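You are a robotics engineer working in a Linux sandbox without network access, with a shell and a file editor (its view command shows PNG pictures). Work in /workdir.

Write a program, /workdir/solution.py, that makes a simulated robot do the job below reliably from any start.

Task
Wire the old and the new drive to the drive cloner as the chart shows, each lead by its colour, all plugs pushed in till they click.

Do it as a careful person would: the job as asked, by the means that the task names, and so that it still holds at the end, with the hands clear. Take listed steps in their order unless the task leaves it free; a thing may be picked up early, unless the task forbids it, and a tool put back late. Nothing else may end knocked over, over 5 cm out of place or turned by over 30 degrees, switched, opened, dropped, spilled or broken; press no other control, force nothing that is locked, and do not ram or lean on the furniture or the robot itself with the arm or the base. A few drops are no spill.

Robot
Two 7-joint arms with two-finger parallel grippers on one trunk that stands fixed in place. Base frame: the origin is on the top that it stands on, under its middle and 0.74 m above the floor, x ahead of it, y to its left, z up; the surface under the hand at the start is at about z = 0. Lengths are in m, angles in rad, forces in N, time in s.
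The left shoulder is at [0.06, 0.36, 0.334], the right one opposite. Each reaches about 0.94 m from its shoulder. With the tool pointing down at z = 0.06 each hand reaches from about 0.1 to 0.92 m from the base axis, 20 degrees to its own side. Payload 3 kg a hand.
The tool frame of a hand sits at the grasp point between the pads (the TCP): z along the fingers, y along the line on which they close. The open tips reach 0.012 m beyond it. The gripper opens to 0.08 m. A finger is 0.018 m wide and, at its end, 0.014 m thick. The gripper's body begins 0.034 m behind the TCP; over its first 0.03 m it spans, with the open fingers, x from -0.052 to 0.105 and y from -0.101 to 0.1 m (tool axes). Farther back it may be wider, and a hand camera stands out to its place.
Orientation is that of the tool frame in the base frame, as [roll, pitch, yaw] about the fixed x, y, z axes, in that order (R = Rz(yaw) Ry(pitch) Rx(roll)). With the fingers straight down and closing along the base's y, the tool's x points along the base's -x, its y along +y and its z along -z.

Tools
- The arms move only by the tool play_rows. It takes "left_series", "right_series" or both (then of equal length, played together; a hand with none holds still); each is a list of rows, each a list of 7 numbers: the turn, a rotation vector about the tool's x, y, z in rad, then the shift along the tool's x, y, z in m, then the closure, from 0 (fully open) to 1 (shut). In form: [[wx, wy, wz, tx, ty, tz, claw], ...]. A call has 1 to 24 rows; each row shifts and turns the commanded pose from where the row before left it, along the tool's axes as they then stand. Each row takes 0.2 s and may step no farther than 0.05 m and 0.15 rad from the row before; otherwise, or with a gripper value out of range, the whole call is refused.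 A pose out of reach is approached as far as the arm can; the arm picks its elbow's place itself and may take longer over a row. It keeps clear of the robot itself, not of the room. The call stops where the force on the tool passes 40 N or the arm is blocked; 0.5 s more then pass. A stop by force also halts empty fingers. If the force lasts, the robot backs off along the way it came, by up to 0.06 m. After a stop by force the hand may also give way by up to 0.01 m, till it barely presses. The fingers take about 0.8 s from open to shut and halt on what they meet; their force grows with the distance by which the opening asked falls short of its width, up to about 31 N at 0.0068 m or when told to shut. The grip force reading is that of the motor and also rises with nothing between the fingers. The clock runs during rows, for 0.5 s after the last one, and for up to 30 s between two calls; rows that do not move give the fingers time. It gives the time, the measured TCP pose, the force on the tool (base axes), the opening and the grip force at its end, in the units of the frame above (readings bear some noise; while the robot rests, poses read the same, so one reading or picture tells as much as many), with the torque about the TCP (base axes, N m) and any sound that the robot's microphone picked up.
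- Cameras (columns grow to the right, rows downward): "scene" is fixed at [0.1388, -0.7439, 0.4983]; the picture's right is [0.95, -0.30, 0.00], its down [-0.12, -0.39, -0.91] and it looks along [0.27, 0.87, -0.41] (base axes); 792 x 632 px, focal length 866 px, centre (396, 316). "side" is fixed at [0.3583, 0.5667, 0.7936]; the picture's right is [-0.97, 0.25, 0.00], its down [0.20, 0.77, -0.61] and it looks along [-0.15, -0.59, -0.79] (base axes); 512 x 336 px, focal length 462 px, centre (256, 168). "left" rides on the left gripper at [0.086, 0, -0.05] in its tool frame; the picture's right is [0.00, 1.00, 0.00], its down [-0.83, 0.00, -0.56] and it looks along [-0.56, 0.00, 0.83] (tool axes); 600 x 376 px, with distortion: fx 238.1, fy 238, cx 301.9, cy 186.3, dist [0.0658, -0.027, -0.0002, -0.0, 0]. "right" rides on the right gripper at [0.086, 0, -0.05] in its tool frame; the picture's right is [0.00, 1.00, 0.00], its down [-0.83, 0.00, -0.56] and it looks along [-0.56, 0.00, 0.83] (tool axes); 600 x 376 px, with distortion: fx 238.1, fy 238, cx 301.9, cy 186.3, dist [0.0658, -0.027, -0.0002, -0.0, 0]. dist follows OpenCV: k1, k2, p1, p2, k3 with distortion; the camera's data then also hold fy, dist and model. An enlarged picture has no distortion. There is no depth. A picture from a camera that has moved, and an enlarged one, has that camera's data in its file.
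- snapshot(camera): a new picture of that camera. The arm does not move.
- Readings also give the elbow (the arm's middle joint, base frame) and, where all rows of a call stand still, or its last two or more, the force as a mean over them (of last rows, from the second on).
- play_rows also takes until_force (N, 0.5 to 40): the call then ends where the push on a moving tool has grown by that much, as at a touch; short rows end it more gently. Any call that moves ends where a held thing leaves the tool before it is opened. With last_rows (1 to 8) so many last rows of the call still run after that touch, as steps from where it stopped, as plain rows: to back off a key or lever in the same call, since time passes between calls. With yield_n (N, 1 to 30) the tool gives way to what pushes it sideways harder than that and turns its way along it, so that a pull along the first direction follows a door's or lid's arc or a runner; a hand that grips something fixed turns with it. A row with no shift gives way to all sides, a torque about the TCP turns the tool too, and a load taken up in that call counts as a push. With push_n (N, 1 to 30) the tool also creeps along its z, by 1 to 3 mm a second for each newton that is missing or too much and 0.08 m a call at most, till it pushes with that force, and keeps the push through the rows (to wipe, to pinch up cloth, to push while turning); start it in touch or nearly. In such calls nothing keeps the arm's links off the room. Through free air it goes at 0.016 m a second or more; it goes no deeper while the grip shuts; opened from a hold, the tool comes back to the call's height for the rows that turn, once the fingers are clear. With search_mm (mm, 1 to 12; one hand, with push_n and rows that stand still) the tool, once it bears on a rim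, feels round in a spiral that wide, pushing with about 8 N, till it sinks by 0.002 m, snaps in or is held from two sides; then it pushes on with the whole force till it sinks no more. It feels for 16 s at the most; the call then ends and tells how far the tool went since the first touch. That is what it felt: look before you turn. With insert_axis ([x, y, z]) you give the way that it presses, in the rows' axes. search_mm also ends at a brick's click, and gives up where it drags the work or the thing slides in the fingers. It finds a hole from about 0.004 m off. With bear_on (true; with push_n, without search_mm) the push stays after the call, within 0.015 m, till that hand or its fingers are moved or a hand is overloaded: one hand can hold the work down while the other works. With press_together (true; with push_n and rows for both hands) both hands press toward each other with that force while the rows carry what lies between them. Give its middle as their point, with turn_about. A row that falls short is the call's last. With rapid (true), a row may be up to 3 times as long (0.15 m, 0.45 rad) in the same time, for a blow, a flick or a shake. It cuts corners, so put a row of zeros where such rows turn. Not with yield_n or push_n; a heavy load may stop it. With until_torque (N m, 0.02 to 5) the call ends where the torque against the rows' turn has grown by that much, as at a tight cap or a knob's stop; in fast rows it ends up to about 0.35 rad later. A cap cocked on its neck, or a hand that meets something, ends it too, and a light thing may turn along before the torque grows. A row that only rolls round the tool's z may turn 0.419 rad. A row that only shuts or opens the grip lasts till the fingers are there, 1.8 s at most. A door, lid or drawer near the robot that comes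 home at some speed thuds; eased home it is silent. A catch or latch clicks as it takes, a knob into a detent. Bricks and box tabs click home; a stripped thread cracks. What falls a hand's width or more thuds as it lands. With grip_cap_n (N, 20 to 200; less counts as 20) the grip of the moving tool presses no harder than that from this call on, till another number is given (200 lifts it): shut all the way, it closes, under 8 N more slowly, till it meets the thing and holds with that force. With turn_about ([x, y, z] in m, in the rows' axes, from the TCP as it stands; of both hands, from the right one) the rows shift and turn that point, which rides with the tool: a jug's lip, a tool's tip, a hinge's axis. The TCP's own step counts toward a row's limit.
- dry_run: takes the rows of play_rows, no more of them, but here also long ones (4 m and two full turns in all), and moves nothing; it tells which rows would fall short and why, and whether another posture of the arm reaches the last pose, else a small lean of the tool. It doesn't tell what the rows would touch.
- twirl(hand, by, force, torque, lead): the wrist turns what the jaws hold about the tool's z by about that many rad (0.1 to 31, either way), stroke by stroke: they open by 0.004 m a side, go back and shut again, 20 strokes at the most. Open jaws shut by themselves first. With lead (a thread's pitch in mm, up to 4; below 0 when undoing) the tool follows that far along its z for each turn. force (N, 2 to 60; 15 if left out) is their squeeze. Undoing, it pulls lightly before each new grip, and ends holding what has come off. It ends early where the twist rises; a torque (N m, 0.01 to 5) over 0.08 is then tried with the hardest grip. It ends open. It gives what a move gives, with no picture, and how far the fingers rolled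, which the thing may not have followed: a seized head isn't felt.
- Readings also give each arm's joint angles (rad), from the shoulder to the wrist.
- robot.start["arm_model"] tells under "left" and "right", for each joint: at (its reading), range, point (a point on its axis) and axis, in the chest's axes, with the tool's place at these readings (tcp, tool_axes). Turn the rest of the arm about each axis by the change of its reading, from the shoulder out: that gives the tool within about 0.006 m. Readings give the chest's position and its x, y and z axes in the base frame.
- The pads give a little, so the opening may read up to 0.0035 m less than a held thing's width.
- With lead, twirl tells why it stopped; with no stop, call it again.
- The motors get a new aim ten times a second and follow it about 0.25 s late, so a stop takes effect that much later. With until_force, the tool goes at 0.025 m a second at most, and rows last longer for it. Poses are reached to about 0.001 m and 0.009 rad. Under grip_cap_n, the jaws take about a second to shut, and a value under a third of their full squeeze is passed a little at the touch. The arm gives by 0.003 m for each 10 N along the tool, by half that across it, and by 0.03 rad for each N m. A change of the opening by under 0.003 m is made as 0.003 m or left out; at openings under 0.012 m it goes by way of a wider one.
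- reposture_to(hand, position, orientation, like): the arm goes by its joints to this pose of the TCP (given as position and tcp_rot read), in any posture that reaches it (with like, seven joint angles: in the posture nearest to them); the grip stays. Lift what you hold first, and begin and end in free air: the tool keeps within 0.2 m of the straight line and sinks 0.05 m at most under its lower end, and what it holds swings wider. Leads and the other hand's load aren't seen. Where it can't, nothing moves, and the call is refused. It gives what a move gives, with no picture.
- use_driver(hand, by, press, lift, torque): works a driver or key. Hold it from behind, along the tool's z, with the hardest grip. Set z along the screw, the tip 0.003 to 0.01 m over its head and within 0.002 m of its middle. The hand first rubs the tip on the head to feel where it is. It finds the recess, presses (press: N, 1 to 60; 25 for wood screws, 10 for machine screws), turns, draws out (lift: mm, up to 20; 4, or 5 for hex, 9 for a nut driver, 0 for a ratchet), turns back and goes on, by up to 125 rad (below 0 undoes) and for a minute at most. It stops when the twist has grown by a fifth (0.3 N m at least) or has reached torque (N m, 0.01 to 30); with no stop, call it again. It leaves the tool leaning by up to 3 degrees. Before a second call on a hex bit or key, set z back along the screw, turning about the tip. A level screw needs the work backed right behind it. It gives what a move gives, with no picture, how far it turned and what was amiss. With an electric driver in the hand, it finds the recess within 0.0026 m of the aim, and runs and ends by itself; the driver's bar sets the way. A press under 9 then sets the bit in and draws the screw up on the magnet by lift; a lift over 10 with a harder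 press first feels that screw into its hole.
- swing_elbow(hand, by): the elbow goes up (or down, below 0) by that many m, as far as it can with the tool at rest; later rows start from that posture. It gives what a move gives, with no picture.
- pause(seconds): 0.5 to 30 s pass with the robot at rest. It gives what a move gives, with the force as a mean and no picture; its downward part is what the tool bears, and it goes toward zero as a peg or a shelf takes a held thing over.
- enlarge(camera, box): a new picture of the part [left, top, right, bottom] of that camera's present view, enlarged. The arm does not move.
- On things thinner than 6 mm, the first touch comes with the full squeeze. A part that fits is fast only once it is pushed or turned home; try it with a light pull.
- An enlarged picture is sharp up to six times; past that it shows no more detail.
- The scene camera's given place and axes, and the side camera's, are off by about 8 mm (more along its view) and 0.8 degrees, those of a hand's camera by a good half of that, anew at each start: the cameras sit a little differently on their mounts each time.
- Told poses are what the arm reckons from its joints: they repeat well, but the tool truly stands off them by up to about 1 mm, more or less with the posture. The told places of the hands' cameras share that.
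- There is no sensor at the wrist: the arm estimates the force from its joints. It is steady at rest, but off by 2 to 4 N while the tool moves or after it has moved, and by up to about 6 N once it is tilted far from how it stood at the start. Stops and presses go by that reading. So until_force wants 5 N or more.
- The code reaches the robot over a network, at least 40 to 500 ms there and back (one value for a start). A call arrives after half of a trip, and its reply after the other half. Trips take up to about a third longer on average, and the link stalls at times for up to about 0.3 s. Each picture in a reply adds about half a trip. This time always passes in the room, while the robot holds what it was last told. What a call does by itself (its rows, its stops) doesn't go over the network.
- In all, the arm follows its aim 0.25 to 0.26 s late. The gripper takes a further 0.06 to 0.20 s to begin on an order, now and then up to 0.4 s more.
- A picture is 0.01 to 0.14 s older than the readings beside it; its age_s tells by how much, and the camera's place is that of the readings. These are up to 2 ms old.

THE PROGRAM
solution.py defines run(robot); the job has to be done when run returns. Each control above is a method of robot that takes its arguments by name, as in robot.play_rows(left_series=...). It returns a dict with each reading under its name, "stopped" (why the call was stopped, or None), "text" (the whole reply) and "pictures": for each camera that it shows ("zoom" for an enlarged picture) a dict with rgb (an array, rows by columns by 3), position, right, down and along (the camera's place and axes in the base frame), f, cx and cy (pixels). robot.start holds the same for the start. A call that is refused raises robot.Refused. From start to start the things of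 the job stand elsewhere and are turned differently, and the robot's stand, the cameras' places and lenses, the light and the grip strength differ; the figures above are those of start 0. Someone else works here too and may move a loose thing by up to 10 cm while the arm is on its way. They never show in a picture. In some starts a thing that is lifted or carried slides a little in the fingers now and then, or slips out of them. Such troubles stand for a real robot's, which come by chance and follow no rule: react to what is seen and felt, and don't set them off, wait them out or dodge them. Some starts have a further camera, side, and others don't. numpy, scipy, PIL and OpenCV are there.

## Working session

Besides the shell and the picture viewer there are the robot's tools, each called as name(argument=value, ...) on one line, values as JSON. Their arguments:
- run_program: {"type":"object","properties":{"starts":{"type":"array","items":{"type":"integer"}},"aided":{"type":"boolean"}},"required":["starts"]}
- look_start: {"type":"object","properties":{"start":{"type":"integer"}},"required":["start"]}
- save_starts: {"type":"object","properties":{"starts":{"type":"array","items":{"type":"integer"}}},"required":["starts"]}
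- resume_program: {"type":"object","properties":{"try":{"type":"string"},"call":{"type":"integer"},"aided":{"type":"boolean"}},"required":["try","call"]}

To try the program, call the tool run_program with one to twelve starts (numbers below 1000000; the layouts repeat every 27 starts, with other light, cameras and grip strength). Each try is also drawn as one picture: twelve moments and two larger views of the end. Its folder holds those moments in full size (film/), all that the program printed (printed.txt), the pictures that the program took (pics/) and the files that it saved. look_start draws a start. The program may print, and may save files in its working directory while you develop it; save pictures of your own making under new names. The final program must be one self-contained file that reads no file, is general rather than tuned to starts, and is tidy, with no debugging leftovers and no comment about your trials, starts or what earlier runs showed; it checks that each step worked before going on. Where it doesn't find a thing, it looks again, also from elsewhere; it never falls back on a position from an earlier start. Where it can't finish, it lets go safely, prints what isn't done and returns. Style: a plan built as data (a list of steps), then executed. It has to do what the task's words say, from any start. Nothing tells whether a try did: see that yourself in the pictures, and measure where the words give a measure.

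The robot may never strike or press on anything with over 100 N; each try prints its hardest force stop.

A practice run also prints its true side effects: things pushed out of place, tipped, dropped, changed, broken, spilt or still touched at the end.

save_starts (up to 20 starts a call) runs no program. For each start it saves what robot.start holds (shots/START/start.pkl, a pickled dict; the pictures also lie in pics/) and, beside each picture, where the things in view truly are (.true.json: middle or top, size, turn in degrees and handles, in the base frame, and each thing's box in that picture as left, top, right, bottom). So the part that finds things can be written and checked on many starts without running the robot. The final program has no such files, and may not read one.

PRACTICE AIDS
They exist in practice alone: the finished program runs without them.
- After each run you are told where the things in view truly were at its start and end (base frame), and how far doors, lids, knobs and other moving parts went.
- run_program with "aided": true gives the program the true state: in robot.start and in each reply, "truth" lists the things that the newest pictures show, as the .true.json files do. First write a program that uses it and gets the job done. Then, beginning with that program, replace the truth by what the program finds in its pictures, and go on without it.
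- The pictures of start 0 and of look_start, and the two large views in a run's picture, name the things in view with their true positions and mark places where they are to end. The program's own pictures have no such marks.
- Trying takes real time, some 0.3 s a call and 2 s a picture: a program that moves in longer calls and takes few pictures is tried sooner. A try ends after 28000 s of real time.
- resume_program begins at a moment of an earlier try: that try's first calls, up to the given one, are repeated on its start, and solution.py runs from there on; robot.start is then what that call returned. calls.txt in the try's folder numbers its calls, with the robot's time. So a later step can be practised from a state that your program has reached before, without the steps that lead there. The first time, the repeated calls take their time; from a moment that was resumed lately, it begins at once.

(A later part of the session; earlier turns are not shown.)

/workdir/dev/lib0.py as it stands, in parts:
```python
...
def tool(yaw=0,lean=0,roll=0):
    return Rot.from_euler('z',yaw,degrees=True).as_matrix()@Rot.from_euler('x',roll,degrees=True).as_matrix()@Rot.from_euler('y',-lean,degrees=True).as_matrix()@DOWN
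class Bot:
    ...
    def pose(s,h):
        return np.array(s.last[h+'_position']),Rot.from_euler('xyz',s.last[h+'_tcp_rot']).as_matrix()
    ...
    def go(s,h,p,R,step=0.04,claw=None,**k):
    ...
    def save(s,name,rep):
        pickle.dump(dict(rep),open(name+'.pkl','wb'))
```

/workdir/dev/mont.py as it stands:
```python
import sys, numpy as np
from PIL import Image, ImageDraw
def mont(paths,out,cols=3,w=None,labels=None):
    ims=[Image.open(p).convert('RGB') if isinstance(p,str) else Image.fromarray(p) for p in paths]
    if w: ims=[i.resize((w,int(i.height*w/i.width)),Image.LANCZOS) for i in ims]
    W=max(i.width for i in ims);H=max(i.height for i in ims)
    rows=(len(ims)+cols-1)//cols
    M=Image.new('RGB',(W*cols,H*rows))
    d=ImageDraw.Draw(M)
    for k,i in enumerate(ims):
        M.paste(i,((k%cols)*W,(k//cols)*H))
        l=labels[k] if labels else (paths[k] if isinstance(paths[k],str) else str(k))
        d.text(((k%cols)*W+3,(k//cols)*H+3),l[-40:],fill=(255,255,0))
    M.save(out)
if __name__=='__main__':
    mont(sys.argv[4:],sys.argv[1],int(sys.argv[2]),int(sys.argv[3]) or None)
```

```bash
cd /workdir; cut -c1-110 runs/004_start0/printed.txt | grep -v "go \[ 0.3 "; ls runs/004_start0/pics/*.png | tr '\n' ' '; python3 dev/mont.py dev/m1.png 3 0 $(ls runs/004_start0/pics/*zoom.png | head -9)
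```

```text
left go [0.45 0.45 0.3 ] -> [0.4497 0.45   0.3002] rot err [ 0.09 -0.11  0.02] None [0.1, -0.9, -0.2] [-0.007,
right go [ 0.33 -0.17  0.25] -> [ 0.3299 -0.1699  0.2497] rot err [ 0.02 -0.23  0.03] None [1.6, -1.1, 1.0] [0
right go [ 0.33 -0.1   0.06] -> [ 0.3291 -0.1003  0.0601] rot err [0.21 0.11 0.02] None [1.9, -0.7, -0.8] [0.4
p0 [384, 109, 524, 196] 4.38 times; it has an f, cx and cy of its own
p1 [212, 135, 352, 223] 4.29 times; it has an f, cx and cy of its own
right go [ 0.26 -0.17  0.1 ] -> [ 0.2607 -0.1707  0.0995] rot err [-0.21  0.23 -0.21] None [1.2, -0.9, 0.2] [-
right go [ 0.24 -0.15  0.1 ] -> [ 0.2398 -0.1495  0.0996] rot err [ 0.21 -0.29  0.07] None [0.9, 0.0, -2.2] [-
right go [ 0.24 -0.15  0.04] -> [ 0.2401 -0.1493  0.0405] rot err [0.21 0.17 0.18] None [0.5, -0.6, -0.3] [-0.
p2 [201, 156, 361, 256] 3.78 times; it has an f, cx and cy of its own
right go [ 0.24 -0.15  0.15] -> [ 0.2403 -0.1506  0.1493] rot err [-0.49  0.   -0.11] None [0.0, -1.4, -1.0] [
probe 0 0.043
right go [ 0.36  -0.14   0.043] -> [ 0.352  -0.1406  0.0427] rot err [-0.09 -0.11  0.43] stopped in row 19 (ri
probe 0 0.02
right go [ 0.36 -0.14  0.02] -> [ 0.3129 -0.1398  0.0198] rot err [-0.09 -0.11 -0.09] stopped in row 6 (right 
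probe 10 0.043
right go [ 0.36  -0.14   0.043] -> [ 0.3538 -0.1394  0.0426] rot err [-0.26 -0.03  0.02] stopped in row 21 (ri
probe 10 0.02
right go [ 0.36 -0.14  0.02] -> [ 0.3246 -0.1391  0.0198] rot err [ 0.09 -0.2  -0.03] stopped in row 11 (right
probe 20 0.043
right go [ 0.36  -0.14   0.043] -> [ 0.3523 -0.1399  0.043 ] rot err [-0.08  0.    0.03] stopped in row 20 (ri
probe 20 0.02
right go [ 0.36 -0.14  0.02] -> [ 0.3386 -0.14    0.0204] rot err [ 0.42  0.   -0.19] stopped in row 16 (right
runs/004_start0/pics/000_left.png runs/004_start0/pics/000_right.png runs/004_start0/pics/000_scene.png runs/004_start0/pics/000_side.png runs/004_start0/pics/003_zoom.png runs/004_start0/pics/004_zoom.png runs/004_start0/pics/007_right.png runs/004_start0/pics/008_zoom.png runs/004_start0/pics/011_right.png runs/004_start0/pics/012_zoom.png runs/004_start0/pics/017_right.png runs/004_start0/pics/018_zoom.png runs/004_start0/pics/023_zoom.png runs/004_start0/pics/027_scene.png runs/004_start0/pics/031_scene.png runs/004_start0/pics/036_scene.png runs/004_start0/pics/041_scene.png runs/004_start0/pics/046_scene.png runs/004_start0/pics/051_scene.png 
```

View /workdir/dev/m1.png

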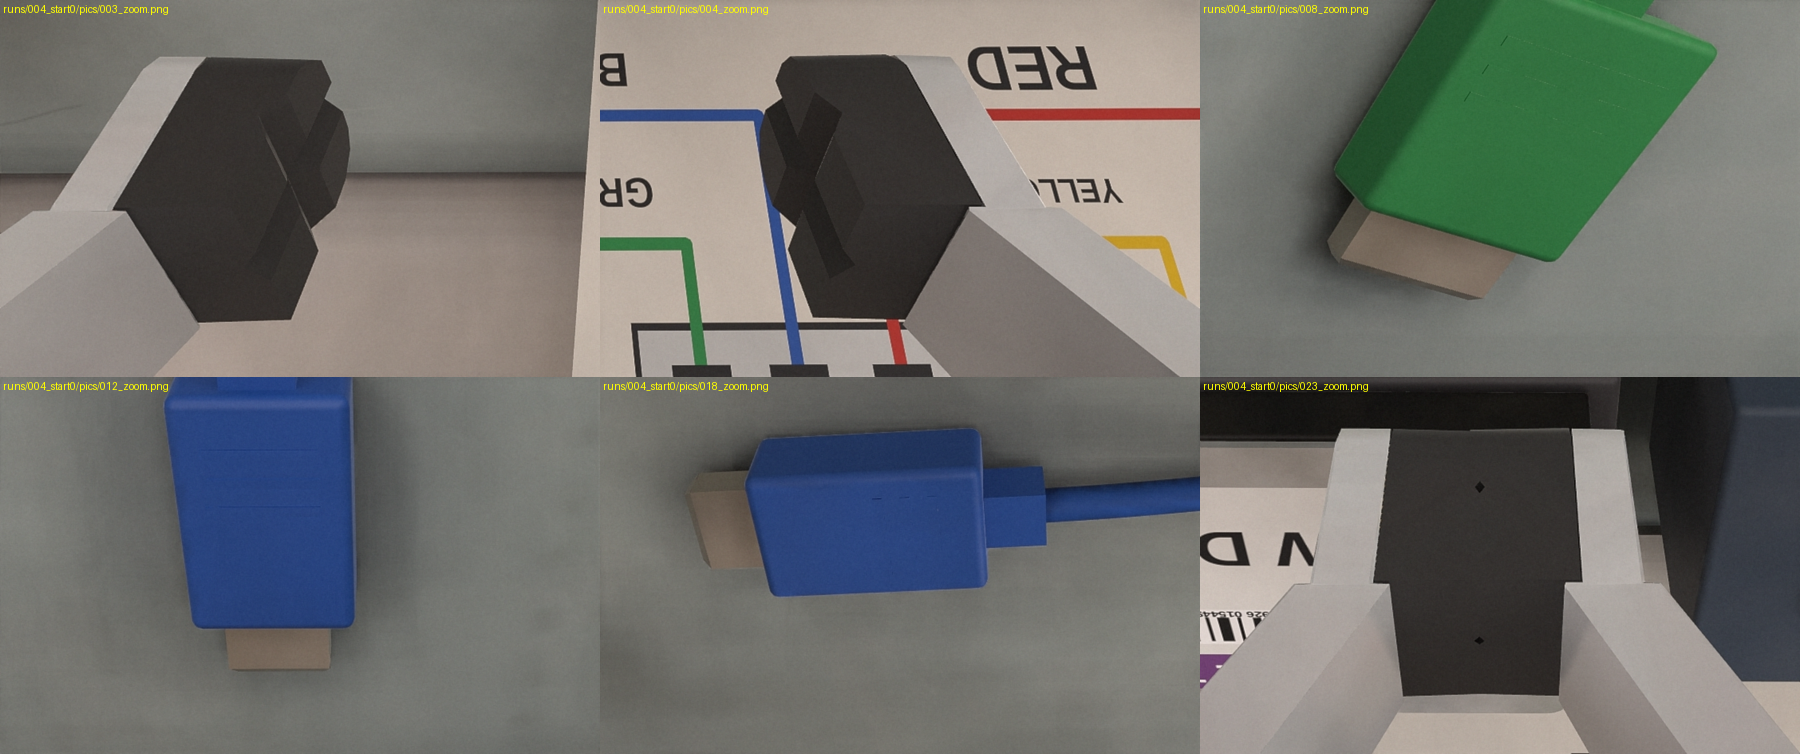

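```bash
cd /workdir; python3 dev/mont.py dev/m1.png 5 400 shots/{13,14,15,16,17,18,19,20,21,22,23,24,25,26}/pics/000_scene.png
```

```text
(no output)
```

View /workdir/dev/m1.png

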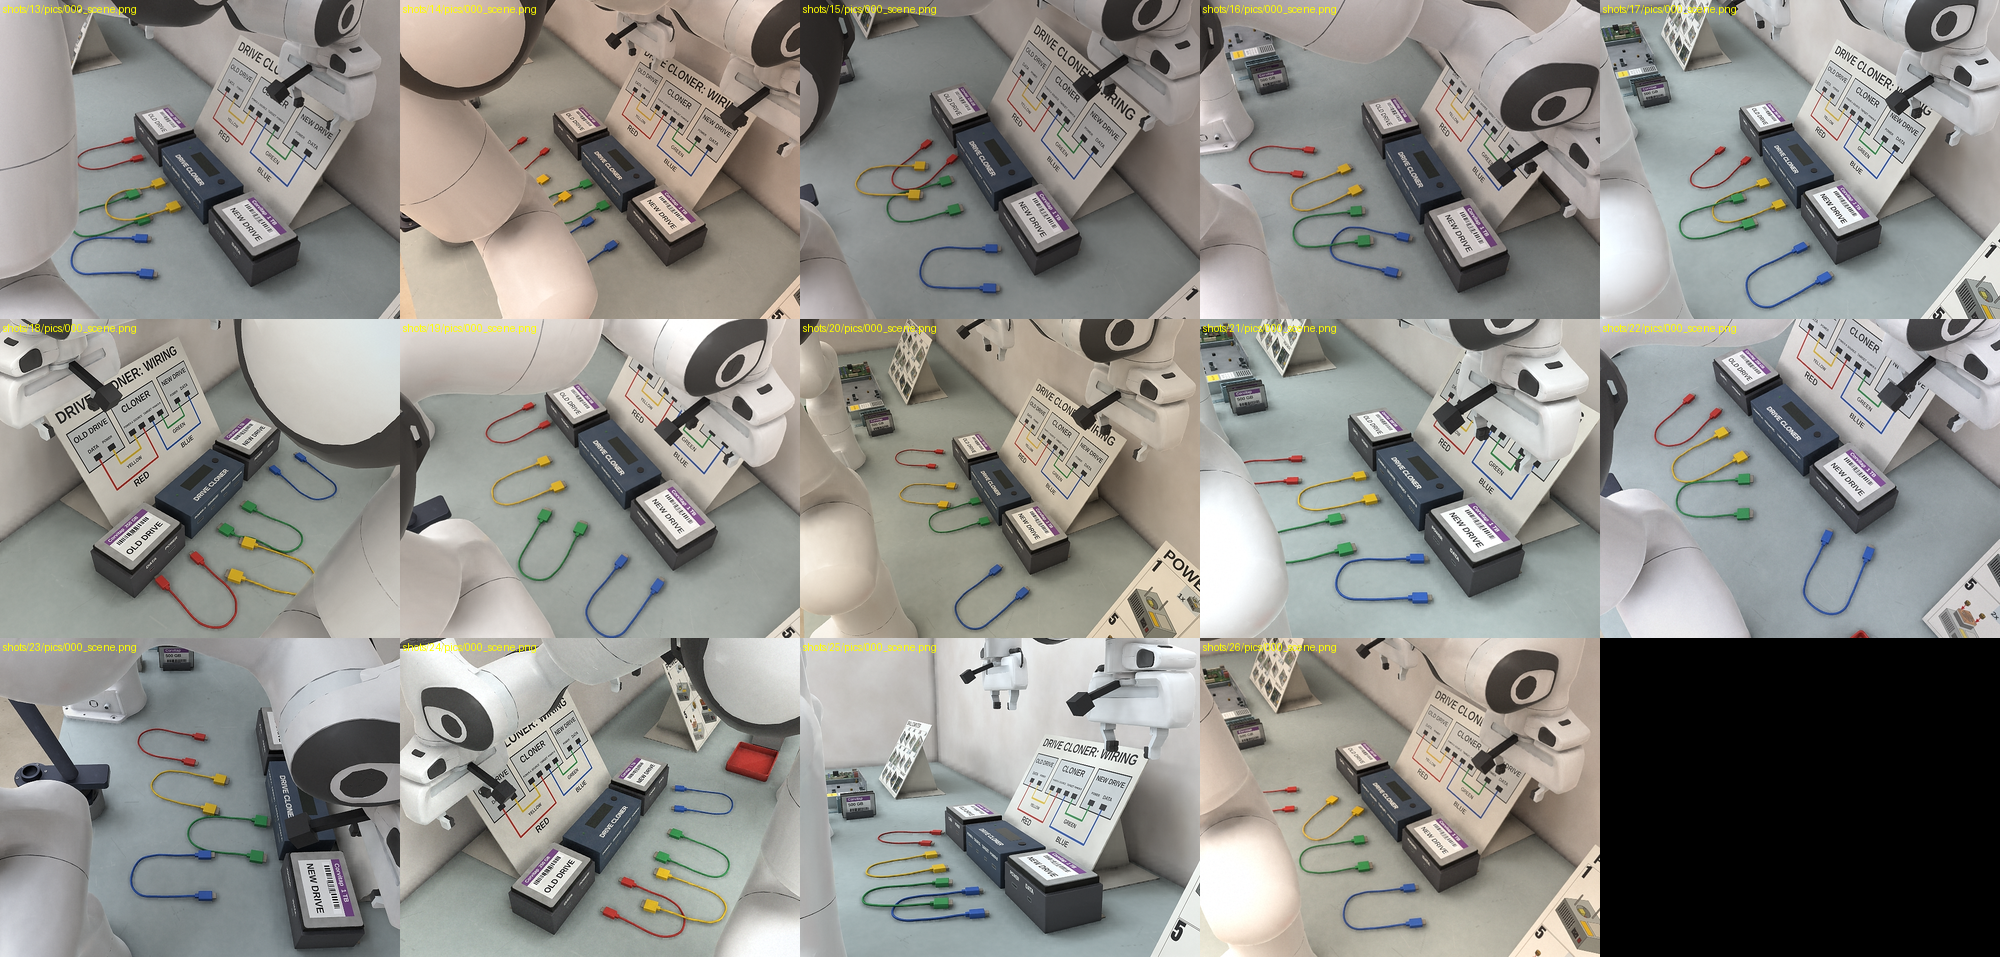

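```bash
cd /workdir; cat dev/lib0.py > solution.py; cat >> solution.py <<'E'
def zoom(b,h,name,pt,w):
    p,R=b.pose(h)
    c=p+R@np.array([0.086,0,-0.05]); right=R@[0,1,0]; down=R@[-.827,0,-.5624]; along=R@[-.5624,0,.827]
    d=np.array(pt)-c; u=301.9+238*d@right/(d@along); v=186.3+238*d@down/(d@along)
    hh=w*376/600
    u=np.clip(u,w/2,600-w/2); v=np.clip(v,hh/2,376-hh/2)
    box=[int(u-w/2),int(v-hh/2),int(u+w/2),int(v+hh/2)]
    r=b.r.enlarge(camera=h,box=box); r=dict(r); r['pose']=(p,R); r['aim']=pt; b.save(name,r)
def run(robot):
    b=Bot(robot)
    b.go('left',[0.45,0.45,0.3],tool())
    h='right'
    b.go(h,[0.33,-0.1,0.2],tool())
    for nm,box in [('f0',[125,240,245,335]),('f1',[370,240,490,335])]:
        b.save(nm,robot.enlarge(camera=h,box=box))
    k=0
    for p,yaw,lean in [([0.33,-0.08,0.05],0,0),([0.30,-0.08,0.05],0,0),([0.33,-0.04,0.05],0,0),([0.33,-0.12,0.05],0,0),([0.33,-0.08,0.1],0,0),([0.32,-0.08,0.08],0,25),([0.31,-0.08,0.08],35,0),([0.31,-0.08,0.08],-35,0),([0.31,-0.08,0.08],35,20),([0.31,-0.08,0.08],-35,20),([0.36,-0.08,0.1],0,-15)]:
        b.go(h,p,tool(yaw,lean))
        zoom(b,h,f'port{k}',[0.361,-0.085,0.03],130); k+=1
    for y in (-0.2,-0.02,0.06,0.16):
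        b.go(h,[0.32,y,0.07],tool(0,10))
        zoom(b,h,f'row{k}',[0.361,y,0.03],330); k+=1
    k=0
    for p,yaw,lean in [([0.27,-0.084,0.06],-17,0),([0.27,-0.084,0.04],-17,15),([0.27,-0.084,0.05],60,0),([0.26,-0.084,0.05],-90,0),([0.29,-0.084,0.06],-17,-25)]:
        b.go(h,p,tool(yaw,lean))
        zoom(b,h,f'blue{k}',[0.269,-0.084,0.005],150)
        zoom(b,h,f'green{k}',[0.294,-0.027,0.005],150); k+=1
    b.go(h,[0.3,-0.1,0.05],tool())
    T=np.array([0.31,-0.12,0.043])
    for i in range(5):
        b.go(h,T,tool())
    for i in range(6):
        b.last=robot.play_rows(right_series=[[0,0,0,0,0.0002,0,0]]); print(b.last['right_position'],b.last['right_tcp_rot'],b.last['right_contact_force'])
    for i in range(6):
        b.last=robot.play_rows(right_series=[[0,0,0,0,0,0.0002,0]]); print(b.last['right_position'],b.last['right_tcp_rot'],b.last['right_contact_force'])
    b.go(h,[0.3,-0.12,0.02],tool())
    r=b.go(h,[0.3,-0.12,0.005],tool(),step=0.001,until_force=6); print(r['text'])
    b.go(h,[0.3,-0.12,0.05],tool())
E
```

```text
(no output)
```

run_program(starts=[0], aided=true)

```text
start 0: the program ran to its end; ended at 95 s after 70 calls; force stops 0; side effects: none; picture: runs/005_start0/film.png
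truly, at the start (base frame, m): yellow power lead middle [0.168, 0.071, 0.004]; yellow plug middle [0.258, 0.12, 0.005], turned -87.0 degrees; yellow plug middle [0.263, 0.03, 0.005], turned -88.0 degrees; red data lead middle [0.192, 0.187, 0.003]; red plug middle [0.269, 0.256, 0.005], turned -74.0 degrees; red plug middle [0.294, 0.169, 0.005], turned -74.0 degrees; blue data lead middle [0.168, -0.1, 0.003]; blue plug middle [0.269, -0.084, 0.005], turned -107.0 degrees; blue plug middle [0.243, -0.17, 0.005], turned -107.0 degrees; green power lead middle [0.227, 0.046, 0.003]; green plug middle [0.333, 0.056, 0.005], turned -111.0 degrees; green plug middle [0.294, -0.027, 0.005], turned -107.0 degrees; wiring chart middle [0.599, -0.019, 0.133], turned -90.0 degrees
truly, at the end (base frame, m): yellow power lead middle [0.168, 0.071, 0.004]; yellow plug middle [0.258, 0.12, 0.005], turned -87.0 degrees; yellow plug middle [0.263, 0.03, 0.005], turned -88.0 degrees; red data lead middle [0.192, 0.187, 0.003]; red plug middle [0.269, 0.256, 0.005], turned -74.0 degrees; red plug middle [0.294, 0.169, 0.005], turned -74.0 degrees; blue data lead middle [0.168, -0.1, 0.003]; blue plug middle [0.269, -0.084, 0.005], turned -107.0 degrees; blue plug middle [0.243, -0.17, 0.005], turned -107.0 degrees; green power lead middle [0.227, 0.046, 0.003]; green plug middle [0.333, 0.056, 0.005], turned -111.0 degrees; green plug middle [0.294, -0.027, 0.005], turned -107.0 degrees; wiring chart middle [0.599, -0.019, 0.133], turned -90.0 degrees; red scrap tray middle [0.18, -0.515, 0.013], turned -90.0 degrees
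 -0.12   0.043] -> [ 0.3103 -0.1196  0.0429] rot err [-0.38 -0.    0.38] None [0.3, -0.7, 1.2] [1.97, 0.445, -0.923, 2.733, 1.255, 0.374, -0.126] []
[0.3102, -0.1195, 0.0429] [3.135, 0.0, 3.135] [0.3, -0.7, 1.2]
[0.3103, -0.1195, 0.0429] [3.135, 0.0, 3.135] [0.2, -0.7, 1.2]
[0.3102, -0.1195, 0.0429] [3.135, 0.0, 3.135] [0.3, -0.7, 1.2]
[0.3102, -0.1195, 0.0429] [3.135, 0.0, 3.135] [0.2, -0.6, 1.3]
[0.3102, -0.1194, 0.0429] [3.135, 0.0, 3.135] [0.3, -0.7, 1.3]
[0.3102, -0.1185, 0.0427] [3.135, 0.0, 3.135] [-0.4, -1.3, -0.6]
[0.3103, -0.1185, 0.0427] [3.135, 0.0, 3.135] [-0.3, -1.3, -0.6]
[0.3103, -0.1185, 0.0427] [3.135, 0.0, 3.135] [-0.3, -1.4, -0.6]
[0.3103, -0.1185, 0.0427] [3.135, 0.0, 3.135] [-0.4, -1.3, -0.7]
[0.3104, -0.1186, 0.0418] [3.135, 0.0, 3.135] [-0.5, -1.8, 1.0]
[0.3104, -0.1186, 0.0419] [3.135, 0.0, 3.135] [-0.5, -1.8, 1.1]
[0.3105, -0.1186, 0.0419] [3.135, 0.0, 3.135] [-0.5, -1.8, 1.0]
right go [ 0.3  -0.12  0.02] -> [ 0.3    -0.1198  0.0191] rot err [ 0.09  0.06 -0.09] None [1.3, -2.8, 0.5] [1.913, 0.527, -0.812, 2.7, 1.412, 0.38, -0.229] []
right go [ 0.3   -0.12   0.005] -> [ 0.2994 -0.1195  0.0125] rot err [ 0.03  0.17 -0.09] stopped in row 12 (right hand): the force on the tool changed by as much as was asked; the commanded pose now lies on the row's line, as far along as the tool got [2.0, -0.8, 1.1] [1.89, 0.55, -0.782, 2.686, 1.454, 0.382, -0.258] []
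clock: 93.6
left_position: [0.4494, 0.45, 0.3001]
left_tcp_rot: [3.142, 0.0, -3.141]
left_contact_force: [0.8, -0.1, 0.7]
left_ft_torque: [-0.09, -0.02, 0.02]
left_width: 0.08
left_grip_force: 0.0
left_joint angles: [-0.009, -0.422, -0.213, 2.585, -0.105, 0.974, -0.143]
left_elbow: [0.004, 0.3771, 0.6549]
right_position: [0.2994, -0.1195, 0.0125]
right_tcp_rot: [-3.141, -0.003, -3.14]
right_contact_force: [2.0, -0.8, 1.1]
right_ft_torque: [0.16, 0.24, 0.03]
right_width: 0.08
right_grip_force: 0.2
right_joint angles: [1.89, 0.55, -0.782, 2.686, 1.454, 0.382, -0.258]
right_elbow: [0.0479, -0.137, 0.573]
right joints allow a turn about the tool's z of: [2.269, -5.411]
chest position: [0.0001, 0.0003, 0.3339]
chest axes: [[1.0, 0.0, 0.0], [0.0, 1.0, 0.0], [0.0, 0.0, 1.0]]
stopped in row 12 (right hand): the force on the tool changed by as much as was asked; the commanded pose now lies on the row's line, as far along as the tool got
right go [ 0.3  -0.12  0.05] -> [ 0.3001 -0.1207  0.0503] rot err [ 0.21 -0.29 -0.03] None [2.1, -1.4, -0.2] [2.03, 0.393, -0.96, 2.775, 1.18, 0.34, -0.052] []
```

```bash
cd /workdir; cut -c1-190 runs/005_start0/printed.txt | head -29; python3 - <<'E'
import pickle,sys
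sys.path.insert(0,'dev')
from mont import mont
n=[f'port{k}' for k in range(11)]+[f'row{k}' for k in range(11,15)]
mont([pickle.load(open(f'runs/005_start0/{a}.pkl','rb'))['pictures']['zoom']['rgb'] for a in n],'dev/m1.png',4,480,n)
E
```

```text
left go [0.45 0.45 0.3 ] -> [0.4494 0.4502 0.3   ] rot err [ 0.21 -0.11  0.02] None [0.1, -0.8, 0.3] [-0.007, -0.422, -0.215, 2.585, -0.101, 0.972, -0.147] []
right go [ 0.33 -0.1   0.2 ] -> [ 0.3303 -0.1     0.1997] rot err [ 0.09 -0.17 -0.03] None [1.7, -1.5, 1.5] [0.447, -0.312, 0.347, 2.777, 0.166, 0.665, 0.648] []
right go [ 0.33 -0.08  0.05] -> [ 0.3292 -0.0801  0.0498] rot err [ 0.09 -0.   -0.09] None [0.2, -0.9, -0.4] [0.469, 0.253, 0.255, 2.723, -0.349, 0.187, 1.058] []
right go [ 0.3  -0.08  0.05] -> [ 0.3001 -0.0804  0.0503] rot err [ 0.03 -0.11 -0.03] None [3.0, -1.7, -0.1] [0.529, 0.22, 0.244, 2.784, -0.365, 0.152, 1.127] []
right go [ 0.33 -0.04  0.05] -> [ 0.3302 -0.0393  0.0497] rot err [-0.04  0.52  0.44] None [0.1, -0.2, -0.1] [0.522, 0.302, 0.278, 2.627, -0.318, 0.241, 1.105] []
right go [ 0.33 -0.12  0.05] -> [ 0.3308 -0.121   0.0503] rot err [-0.32 -0.11 -0.32] None [1.6, -1.6, 0.0] [0.405, 0.208, 0.23, 2.81, -0.347, 0.133, 0.97] []
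right go [ 0.33 -0.08  0.1 ] -> [ 0.3292 -0.0787  0.1   ] rot err [0.32 0.   0.32] None [2.2, -1.5, -1.1] [0.354, 0.065, 0.433, 2.756, -0.098, 0.332, 0.883] []
right go [ 0.32 -0.08  0.08] -> [ 0.3207 -0.0806  0.0797] rot err [-0.38 -0.1  -0.13] None [1.7, -1.2, 0.7] [2.042, 0.412, -0.808, 2.84, 0.808, -0.173, 0.483] []
right go [ 0.31 -0.08  0.08] -> [ 0.3103 -0.0801  0.0801] rot err [ 0.09 -0.   -0.1 ] None [0.5, 0.5, -0.8] [1.751, 0.164, -0.803, 2.777, 0.443, 0.276, -0.087] []
right go [ 0.31 -0.08  0.08] -> [ 0.3105 -0.0795  0.0796] rot err [-0.09 -0.06  0.27] None [1.5, -1.2, -1.5] [1.998, 0.244, -0.998, 2.752, 0.686, 0.325, 0.97] []
right go [ 0.31 -0.08  0.08] -> [ 0.309  -0.0803  0.0807] rot err [-0.02  0.18  0.01] None [2.1, -2.0, 0.2] [1.25, 0.194, -0.295, 2.95, 0.197, -0.323, 0.161] []
right go [ 0.31 -0.08  0.08] -> [ 0.3109 -0.0799  0.0799] rot err [-0.06  0.12  0.09] None [-0.4, -0.7, 0.5] [2.505, 0.78, -1.215, 2.709, 1.021, 0.475, 0.974] []
right go [ 0.36 -0.08  0.1 ] -> [ 0.3599 -0.0802  0.1003] rot err [ 0.39  0.18 -0.25] None [0.3, -1.0, 0.7] [1.915, 0.424, -1.15, 2.501, 0.785, 0.855, 0.11] []
right go [ 0.32 -0.2   0.07] -> [ 0.3193 -0.199   0.0695] rot err [-0.42 -0.31  0.09] None [2.3, 0.0, -0.7] [1.826, 0.241, -0.843, 2.876, 1.567, 0.031, -0.557] []
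right go [ 0.32 -0.02  0.07] -> [ 0.3203 -0.0202  0.0686] rot err [0.53 0.09 0.2 ] None [0.2, -1.8, 0.9] [2.152, 0.546, -0.97, 2.59, 1.018, 0.325, 0.284] []
right go [0.32 0.06 0.07] -> [0.3206 0.0597 0.0698] rot err [ 0.02 -0.2  -0.09] None [0.9, -0.7, 0.3] [2.149, 0.675, -0.953, 2.386, 0.953, 0.45, 0.433] []
right go [0.32 0.16 0.07] -> [0.3199 0.1606 0.0708] rot err [-0.05  0.2  -0.09] None [-1.3, -1.9, -0.7] [2.086, 0.838, -0.923, 2.08, 0.881, 0.623, 0.604] []
right go [ 0.27  -0.084  0.06 ] -> [ 0.2687 -0.0853  0.0594] rot err [-0.44  0.06  0.22] None [2.5, 1.0, -1.6] [2.227, 0.38, -1.042, 2.773, 1.131, 0.365, 0.415] []
right go [ 0.27  -0.084  0.04 ] -> [ 0.2708 -0.0835  0.0395] rot err [ 0.35 -0.13  0.1 ] None [0.1, -1.5, -1.4] [2.267, 0.583, -0.867, 2.744, 1.272, 0.185, 0.501] []
right go [ 0.27  -0.084  0.05 ] -> [ 0.27   -0.0843  0.0506] rot err [-0.43  0.23 -0.42] None [0.5, -0.2, 0.0] [1.929, 0.304, -0.777, 2.777, 0.984, 0.262, -0.848] []
right go [ 0.26  -0.084  0.05 ] -> [ 0.26   -0.0842  0.0502] rot err [-0.61  0.11  0.28] None [0.7, -0.9, -1.2] [2.342, 0.524, -1.086, 2.752, 1.321, 0.464, 1.602] []
right go [ 0.29  -0.084  0.06 ] -> [ 0.29   -0.0833  0.0599] rot err [ 0.28  0.1  -0.16] None [1.3, -1.6, -0.4] [1.852, 0.422, -1.007, 2.601, 1.072, 0.887, 0.199] []
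right go [ 0.3  -0.1   0.05] -> [ 0.3001 -0.1005  0.05  ] rot err [-0.21 -0.    0.21] None [-0.4, -2.3, 0.1] [2.061, 0.436, -0.97, 2.73, 1.187, 0.386, -0.017] []
right go [ 0.31  -0.12   0.043] -> [ 0.3102 -0.1198  0.0431] rot err [ 0.03  0.17 -0.09] None [3.6, 1.1, 1.4] [1.979, 0.449, -0.932, 2.733, 1.237, 0.38, -0.117] []
right go [ 0.31  -0.12   0.043] -> [ 0.3101 -0.1197  0.043 ] rot err [ 0.09  0.17 -0.09] None [3.5, 1.3, 1.3] [1.979, 0.449, -0.932, 2.733, 1.236, 0.38, -0.117] []
right go [ 0.31  -0.12   0.043] -> [ 0.3099 -0.1203  0.0431] rot err [ 0.03  0.17 -0.09] None [0.7, 0.0, 0.5] [1.977, 0.447, -0.932, 2.735, 1.237, 0.379, -0.119] []
right go [ 0.31  -0.12   0.043] -> [ 0.3098 -0.1202  0.043 ] rot err [ 0.21 -0.29 -0.09] None [0.7, -0.4, 0.6] [1.983, 0.45, -0.929, 2.737, 1.243, 0.37, -0.117] []
right go [ 0.31  -0.12   0.043] -> [ 0.3103 -0.1196  0.0429] rot err [-0.38 -0.    0.38] None [0.3, -0.7, 1.2] [1.97, 0.445, -0.923, 2.733, 1.255, 0.374, -0.126] []
[0.3102, -0.1195, 0.0429] [3.135, 0.0, 3.135] [0.3, -0.7, 1.2]
```

View /workdir/dev/m1.png

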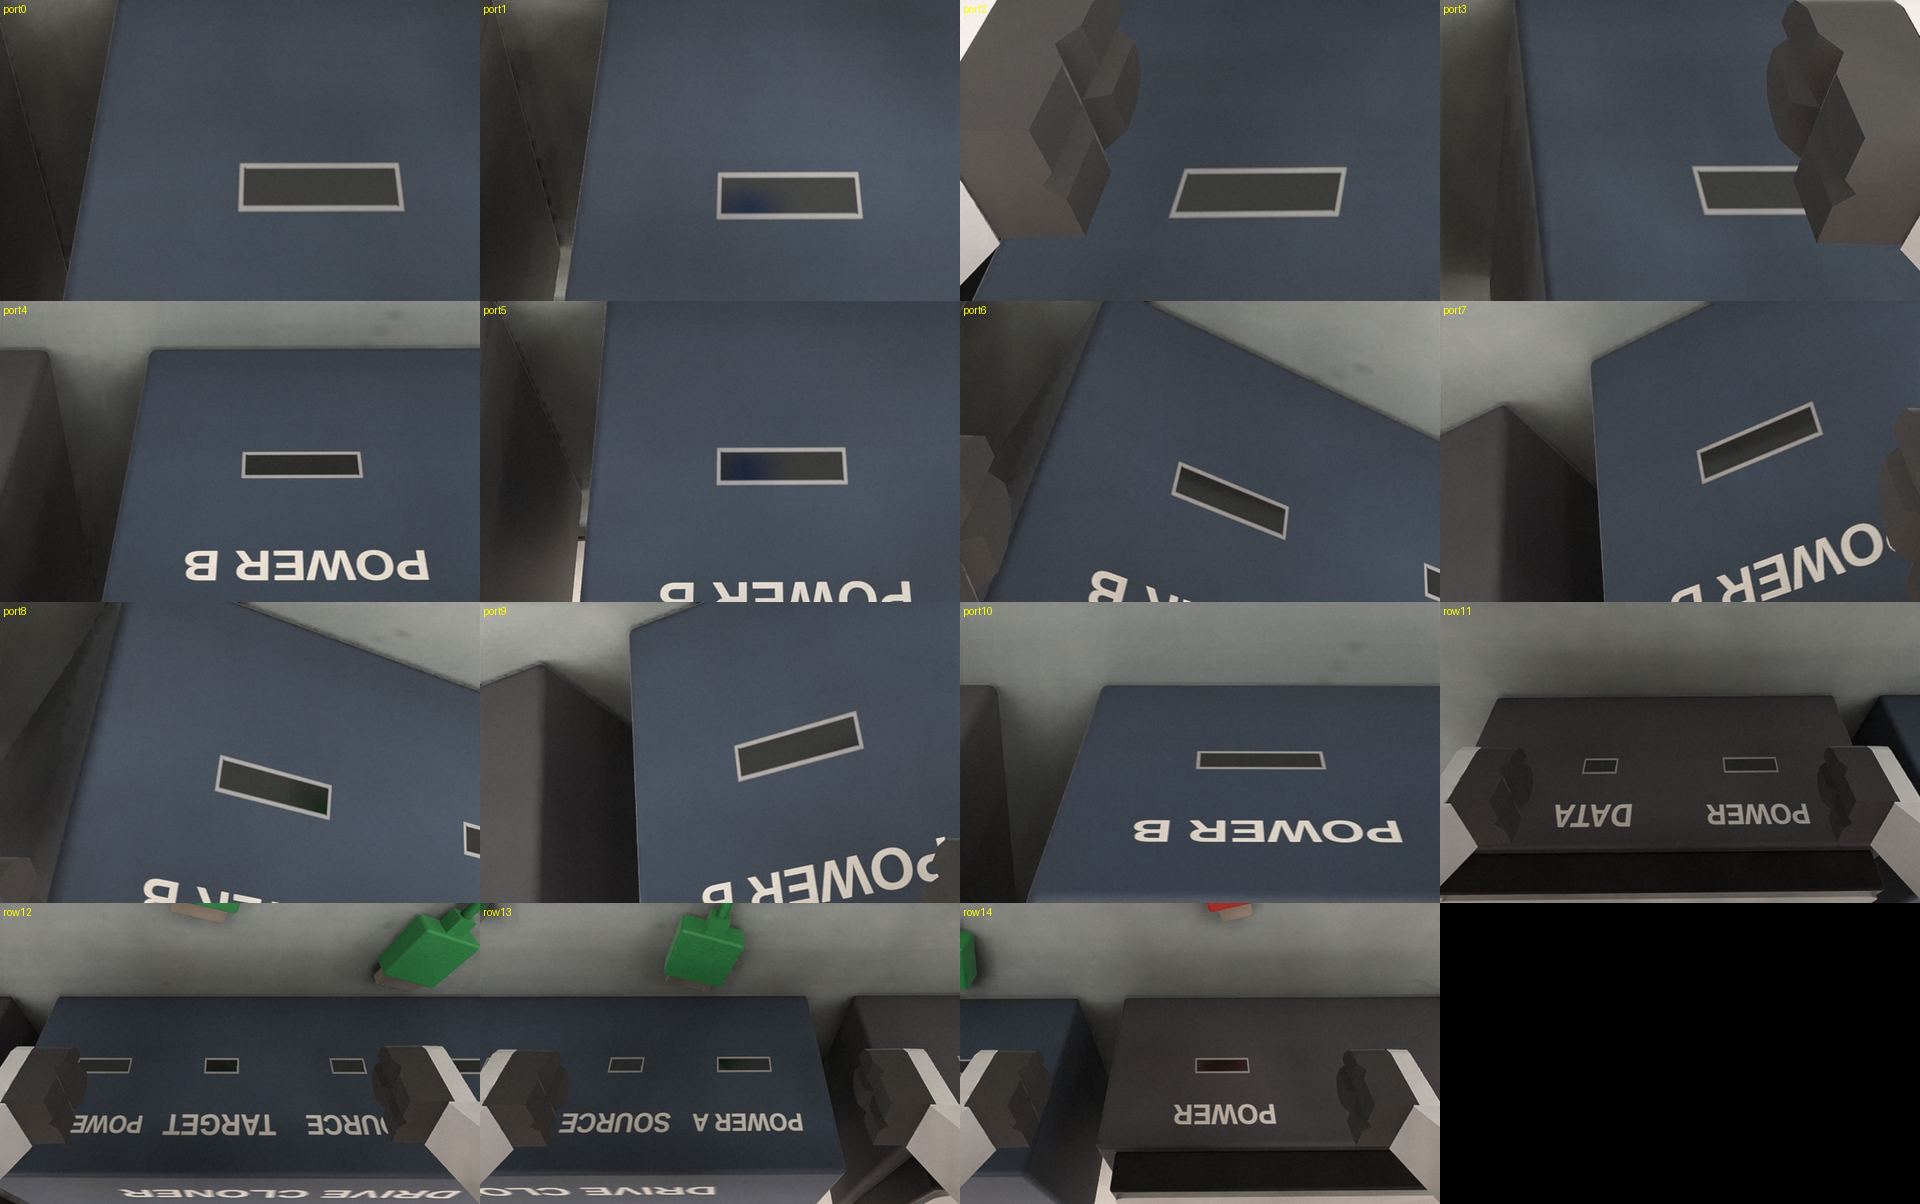

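```bash
cd /workdir; cat > dev/meas.py <<'E'
import numpy as np, pickle, cv2
from scipy.optimize import least_squares
from scipy.spatial.transform import Rotation as Rot
def load(n,run='runs/005_start0'): return pickle.load(open(f'{run}/{n}.pkl','rb'))
def quads(rgb):
    g=rgb.astype(np.float32).min(2); g=cv2.GaussianBlur(g,(0,0),0.7)
    th=g-cv2.morphologyEx(g,cv2.MORPH_OPEN,np.ones((15,15)))
    m=(th>25).astype(np.uint8)
    cs,hi=cv2.findContours(m,cv2.RETR_CCOMP,cv2.CHAIN_APPROX_NONE)
    out=[]
    for c,h in zip(cs,hi[0]):
        if h[3]<0 or cv2.contourArea(c)<250: continue
        q=cv2.approxPolyDP(c,3,True)
        if len(q)!=4: continue
        q=q[:,0].astype(float); cen=q.mean(0); L=[]
        for i in range(4):
            a,b=q[i],q[(i+1)%4]; t=(b-a)/np.linalg.norm(b-a); n=np.array([t[1],-t[0]]); n*=np.sign(n@(a-cen))
            P=a+np.linspace(.25,.75,12)[:,None]*(b-a); s=np.arange(-3,9,.25)
            S=(P[:,None]+s[None,:,None]*n).astype(np.float32); pr=cv2.remap(th,S[...,0],S[...,1],cv2.INTER_LINEAR)
            w=np.maximum(pr-0.5*pr.max(1,keepdims=True),0); o=(w*s).sum(1)/w.sum(1)
            Q=P+o[:,None]*n; vx,vy,x0,y0=cv2.fitLine(Q.astype(np.float32),cv2.DIST_L2,0,.01,.01).ravel()
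            L.append(np.cross([x0,y0,1],[x0+vx,y0+vy,1]))
        C=np.array([np.cross(L[i-1],L[i]) for i in range(4)]); C=C[:,:2]/C[:,2:]+0.5
        out.append(C)
    return out
def proj(pic,Rt,cal,P):
    R=np.array([pic['right'],pic['down'],pic['along']]); R=Rot.from_rotvec(cal[3:]).as_matrix()@R
    d=(P-pic['position']-Rt@cal[:3])@R.T
    return np.array([pic['cx'],pic['cy']])+pic['f']*d[:,:2]/d[:,2:]
if __name__=='__main__':
    obs=[]
    for k in range(11):
        r=load(f'port{k}'); pic=r['pictures']['zoom']
        qs=quads(pic['rgb'])
        if qs: obs.append((pic,r['pose'][1],max(qs,key=lambda q:cv2.contourArea(q.astype(np.float32)))))
    def corners(x):
        c,yaw,a,b=x[:3],x[3],x[4],x[5]; u=np.array([-np.sin(yaw),np.cos(yaw),0])
        return np.array([c+i*a*u+[0,0,j*b] for i,j in [(1,1),(1,-1),(-1,-1),(-1,1)]])
    def res(x):
        o=[]
        for i,(pic,Rt,q) in enumerate(obs):
            p=proj(pic,Rt,x[6:12],corners(x)+x[12+3*i:15+3*i]); 
            q=q[np.argsort(np.arctan2(*(q-q.mean(0)).T))]; p=p[np.argsort(np.arctan2(*(p-p.mean(0)).T))]
            o.append((p-q).ravel()/0.25)
        o.append(x[12:]/0.0003)
        return np.concatenate(o)
    x=np.r_[0.361,-0.08,0.03,0,0.01,0.003,np.zeros(6+3*len(obs))]
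    s=least_squares(res,x,x_scale=0.001); x=s.x
    sd=np.sqrt(np.diag(np.linalg.inv(s.jac.T@s.jac)))
    print(len(obs),'port',x[:6].round(5),sd[:6].round(5),'\ncal',x[6:9].round(5),np.degrees(x[9:12]).round(2),sd[6:9].round(5),np.degrees(sd[9:12]).round(2),np.std(s.fun)); print((x[12:].reshape(-1,3)*1000).round(2))
    cal=x[6:12]; np.save('dev/cal0.npy',cal); z0=x[2]
    for k in range(11,15):
        r=load(f'row{k}'); pic=r['pictures']['zoom']; Rt=r['pose'][1]
        for q in quads(pic['rgb']):
            def res2(y):
                p=proj(pic,Rt,cal,corners(np.r_[y[0],y[1],z0,0,y[2],y[3]])); 
                return (p[np.argsort(np.arctan2(*(p-p.mean(0)).T))]-q[np.argsort(np.arctan2(*(q-q.mean(0)).T))]).ravel()
            s=least_squares(res2,[0.361,r['aim'][1],0.008,0.003],x_scale=0.001); print(k,s.x.round(5),np.std(s.fun).round(2))
E
python3 dev/meas.py
```

```text
9 port [ 3.6471e-01 -7.1990e-02  3.6060e-02 -1.0000e-04  1.0520e-02  2.9200e-03] [3.20e-04 4.10e-04 6.10e-04 3.21e-03 4.00e-05 1.00e-05] 
cal [-0.00693  0.00256 -0.00174] [-0.01 -0.11 -0.13] [0.00043 0.0005  0.00073] [0.1  0.12 0.14] 0.3103182345880032
[[ 0.08  0.02 -0.08]
 [-0.12  0.01  0.05]
 [ 0.11 -0.12 -0.04]
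 [-0.07  0.05  0.  ]
 [ 0.05  0.01 -0.04]
 [ 0.1  -0.13  0.05]
 [-0.05 -0.11  0.  ]
 [-0.08 -0.    0.06]
 [-0.02  0.26 -0.01]]
11 [ 0.36499 -0.23022  0.00651  0.00294] 0.23
11 [ 0.36495 -0.17005  0.01054  0.00294] 0.07
12 [0.36451 0.02493 0.00649 0.00293] 0.25
12 [ 0.36454 -0.0251   0.0065   0.00297] 0.3
13 [0.36465 0.02484 0.0065  0.00293] 0.22
13 [0.36465 0.07192 0.01052 0.00294] 0.06
14 [0.36428 0.17028 0.01052 0.00295] 0.04
```

```bash
cd /workdir; cat > dev/m3.py <<'E'
import sys; sys.path.insert(0,'dev')
from meas import *
from mont import mont
cal=np.load('dev/cal0.npy')
def box(x0,x1,w,h):
    P=np.array([[x,y*w/2,z*h/2] for x in (x0,x1) for y in (-1,1) for z in (-1,1)])
    return P,[(i,j) for i in range(8) for j in range(i) if bin(i^j).count('1')==1]
ims=[];n=[]
for col,c,yaw,W in [('blue',[0.269,-0.084,0.005],-17,0.017),('green',[0.294,-0.027,0.005],-17,0.025)]:
  for k in range(5):
    r=load(f'{col}{k}'); pic=r['pictures']['zoom']; Rt=r['pose'][1]; im=pic['rgb'].copy()
    R=Rot.from_euler('z',yaw,degrees=True).as_matrix()
    for P,E in [box(-0.0135,0.0125,W,0.01),box(0.0125,0.0205,W-0.005,0.0045),box(-0.0205,-0.0135,0.007,0.006)]:
        p=proj(pic,Rt,cal,P@R.T+c)-0.5
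        for i,j in E: cv2.line(im,tuple((p[i]*16).astype(int)),tuple((p[j]*16).astype(int)),(255,255,255),1,cv2.LINE_AA,4)
    ims.append(im); n.append(f'{col}{k}')
mont(ims[:9],'dev/m1.png',3,None,n)
E
python3 dev/m3.py
```

```text
(no output)
```

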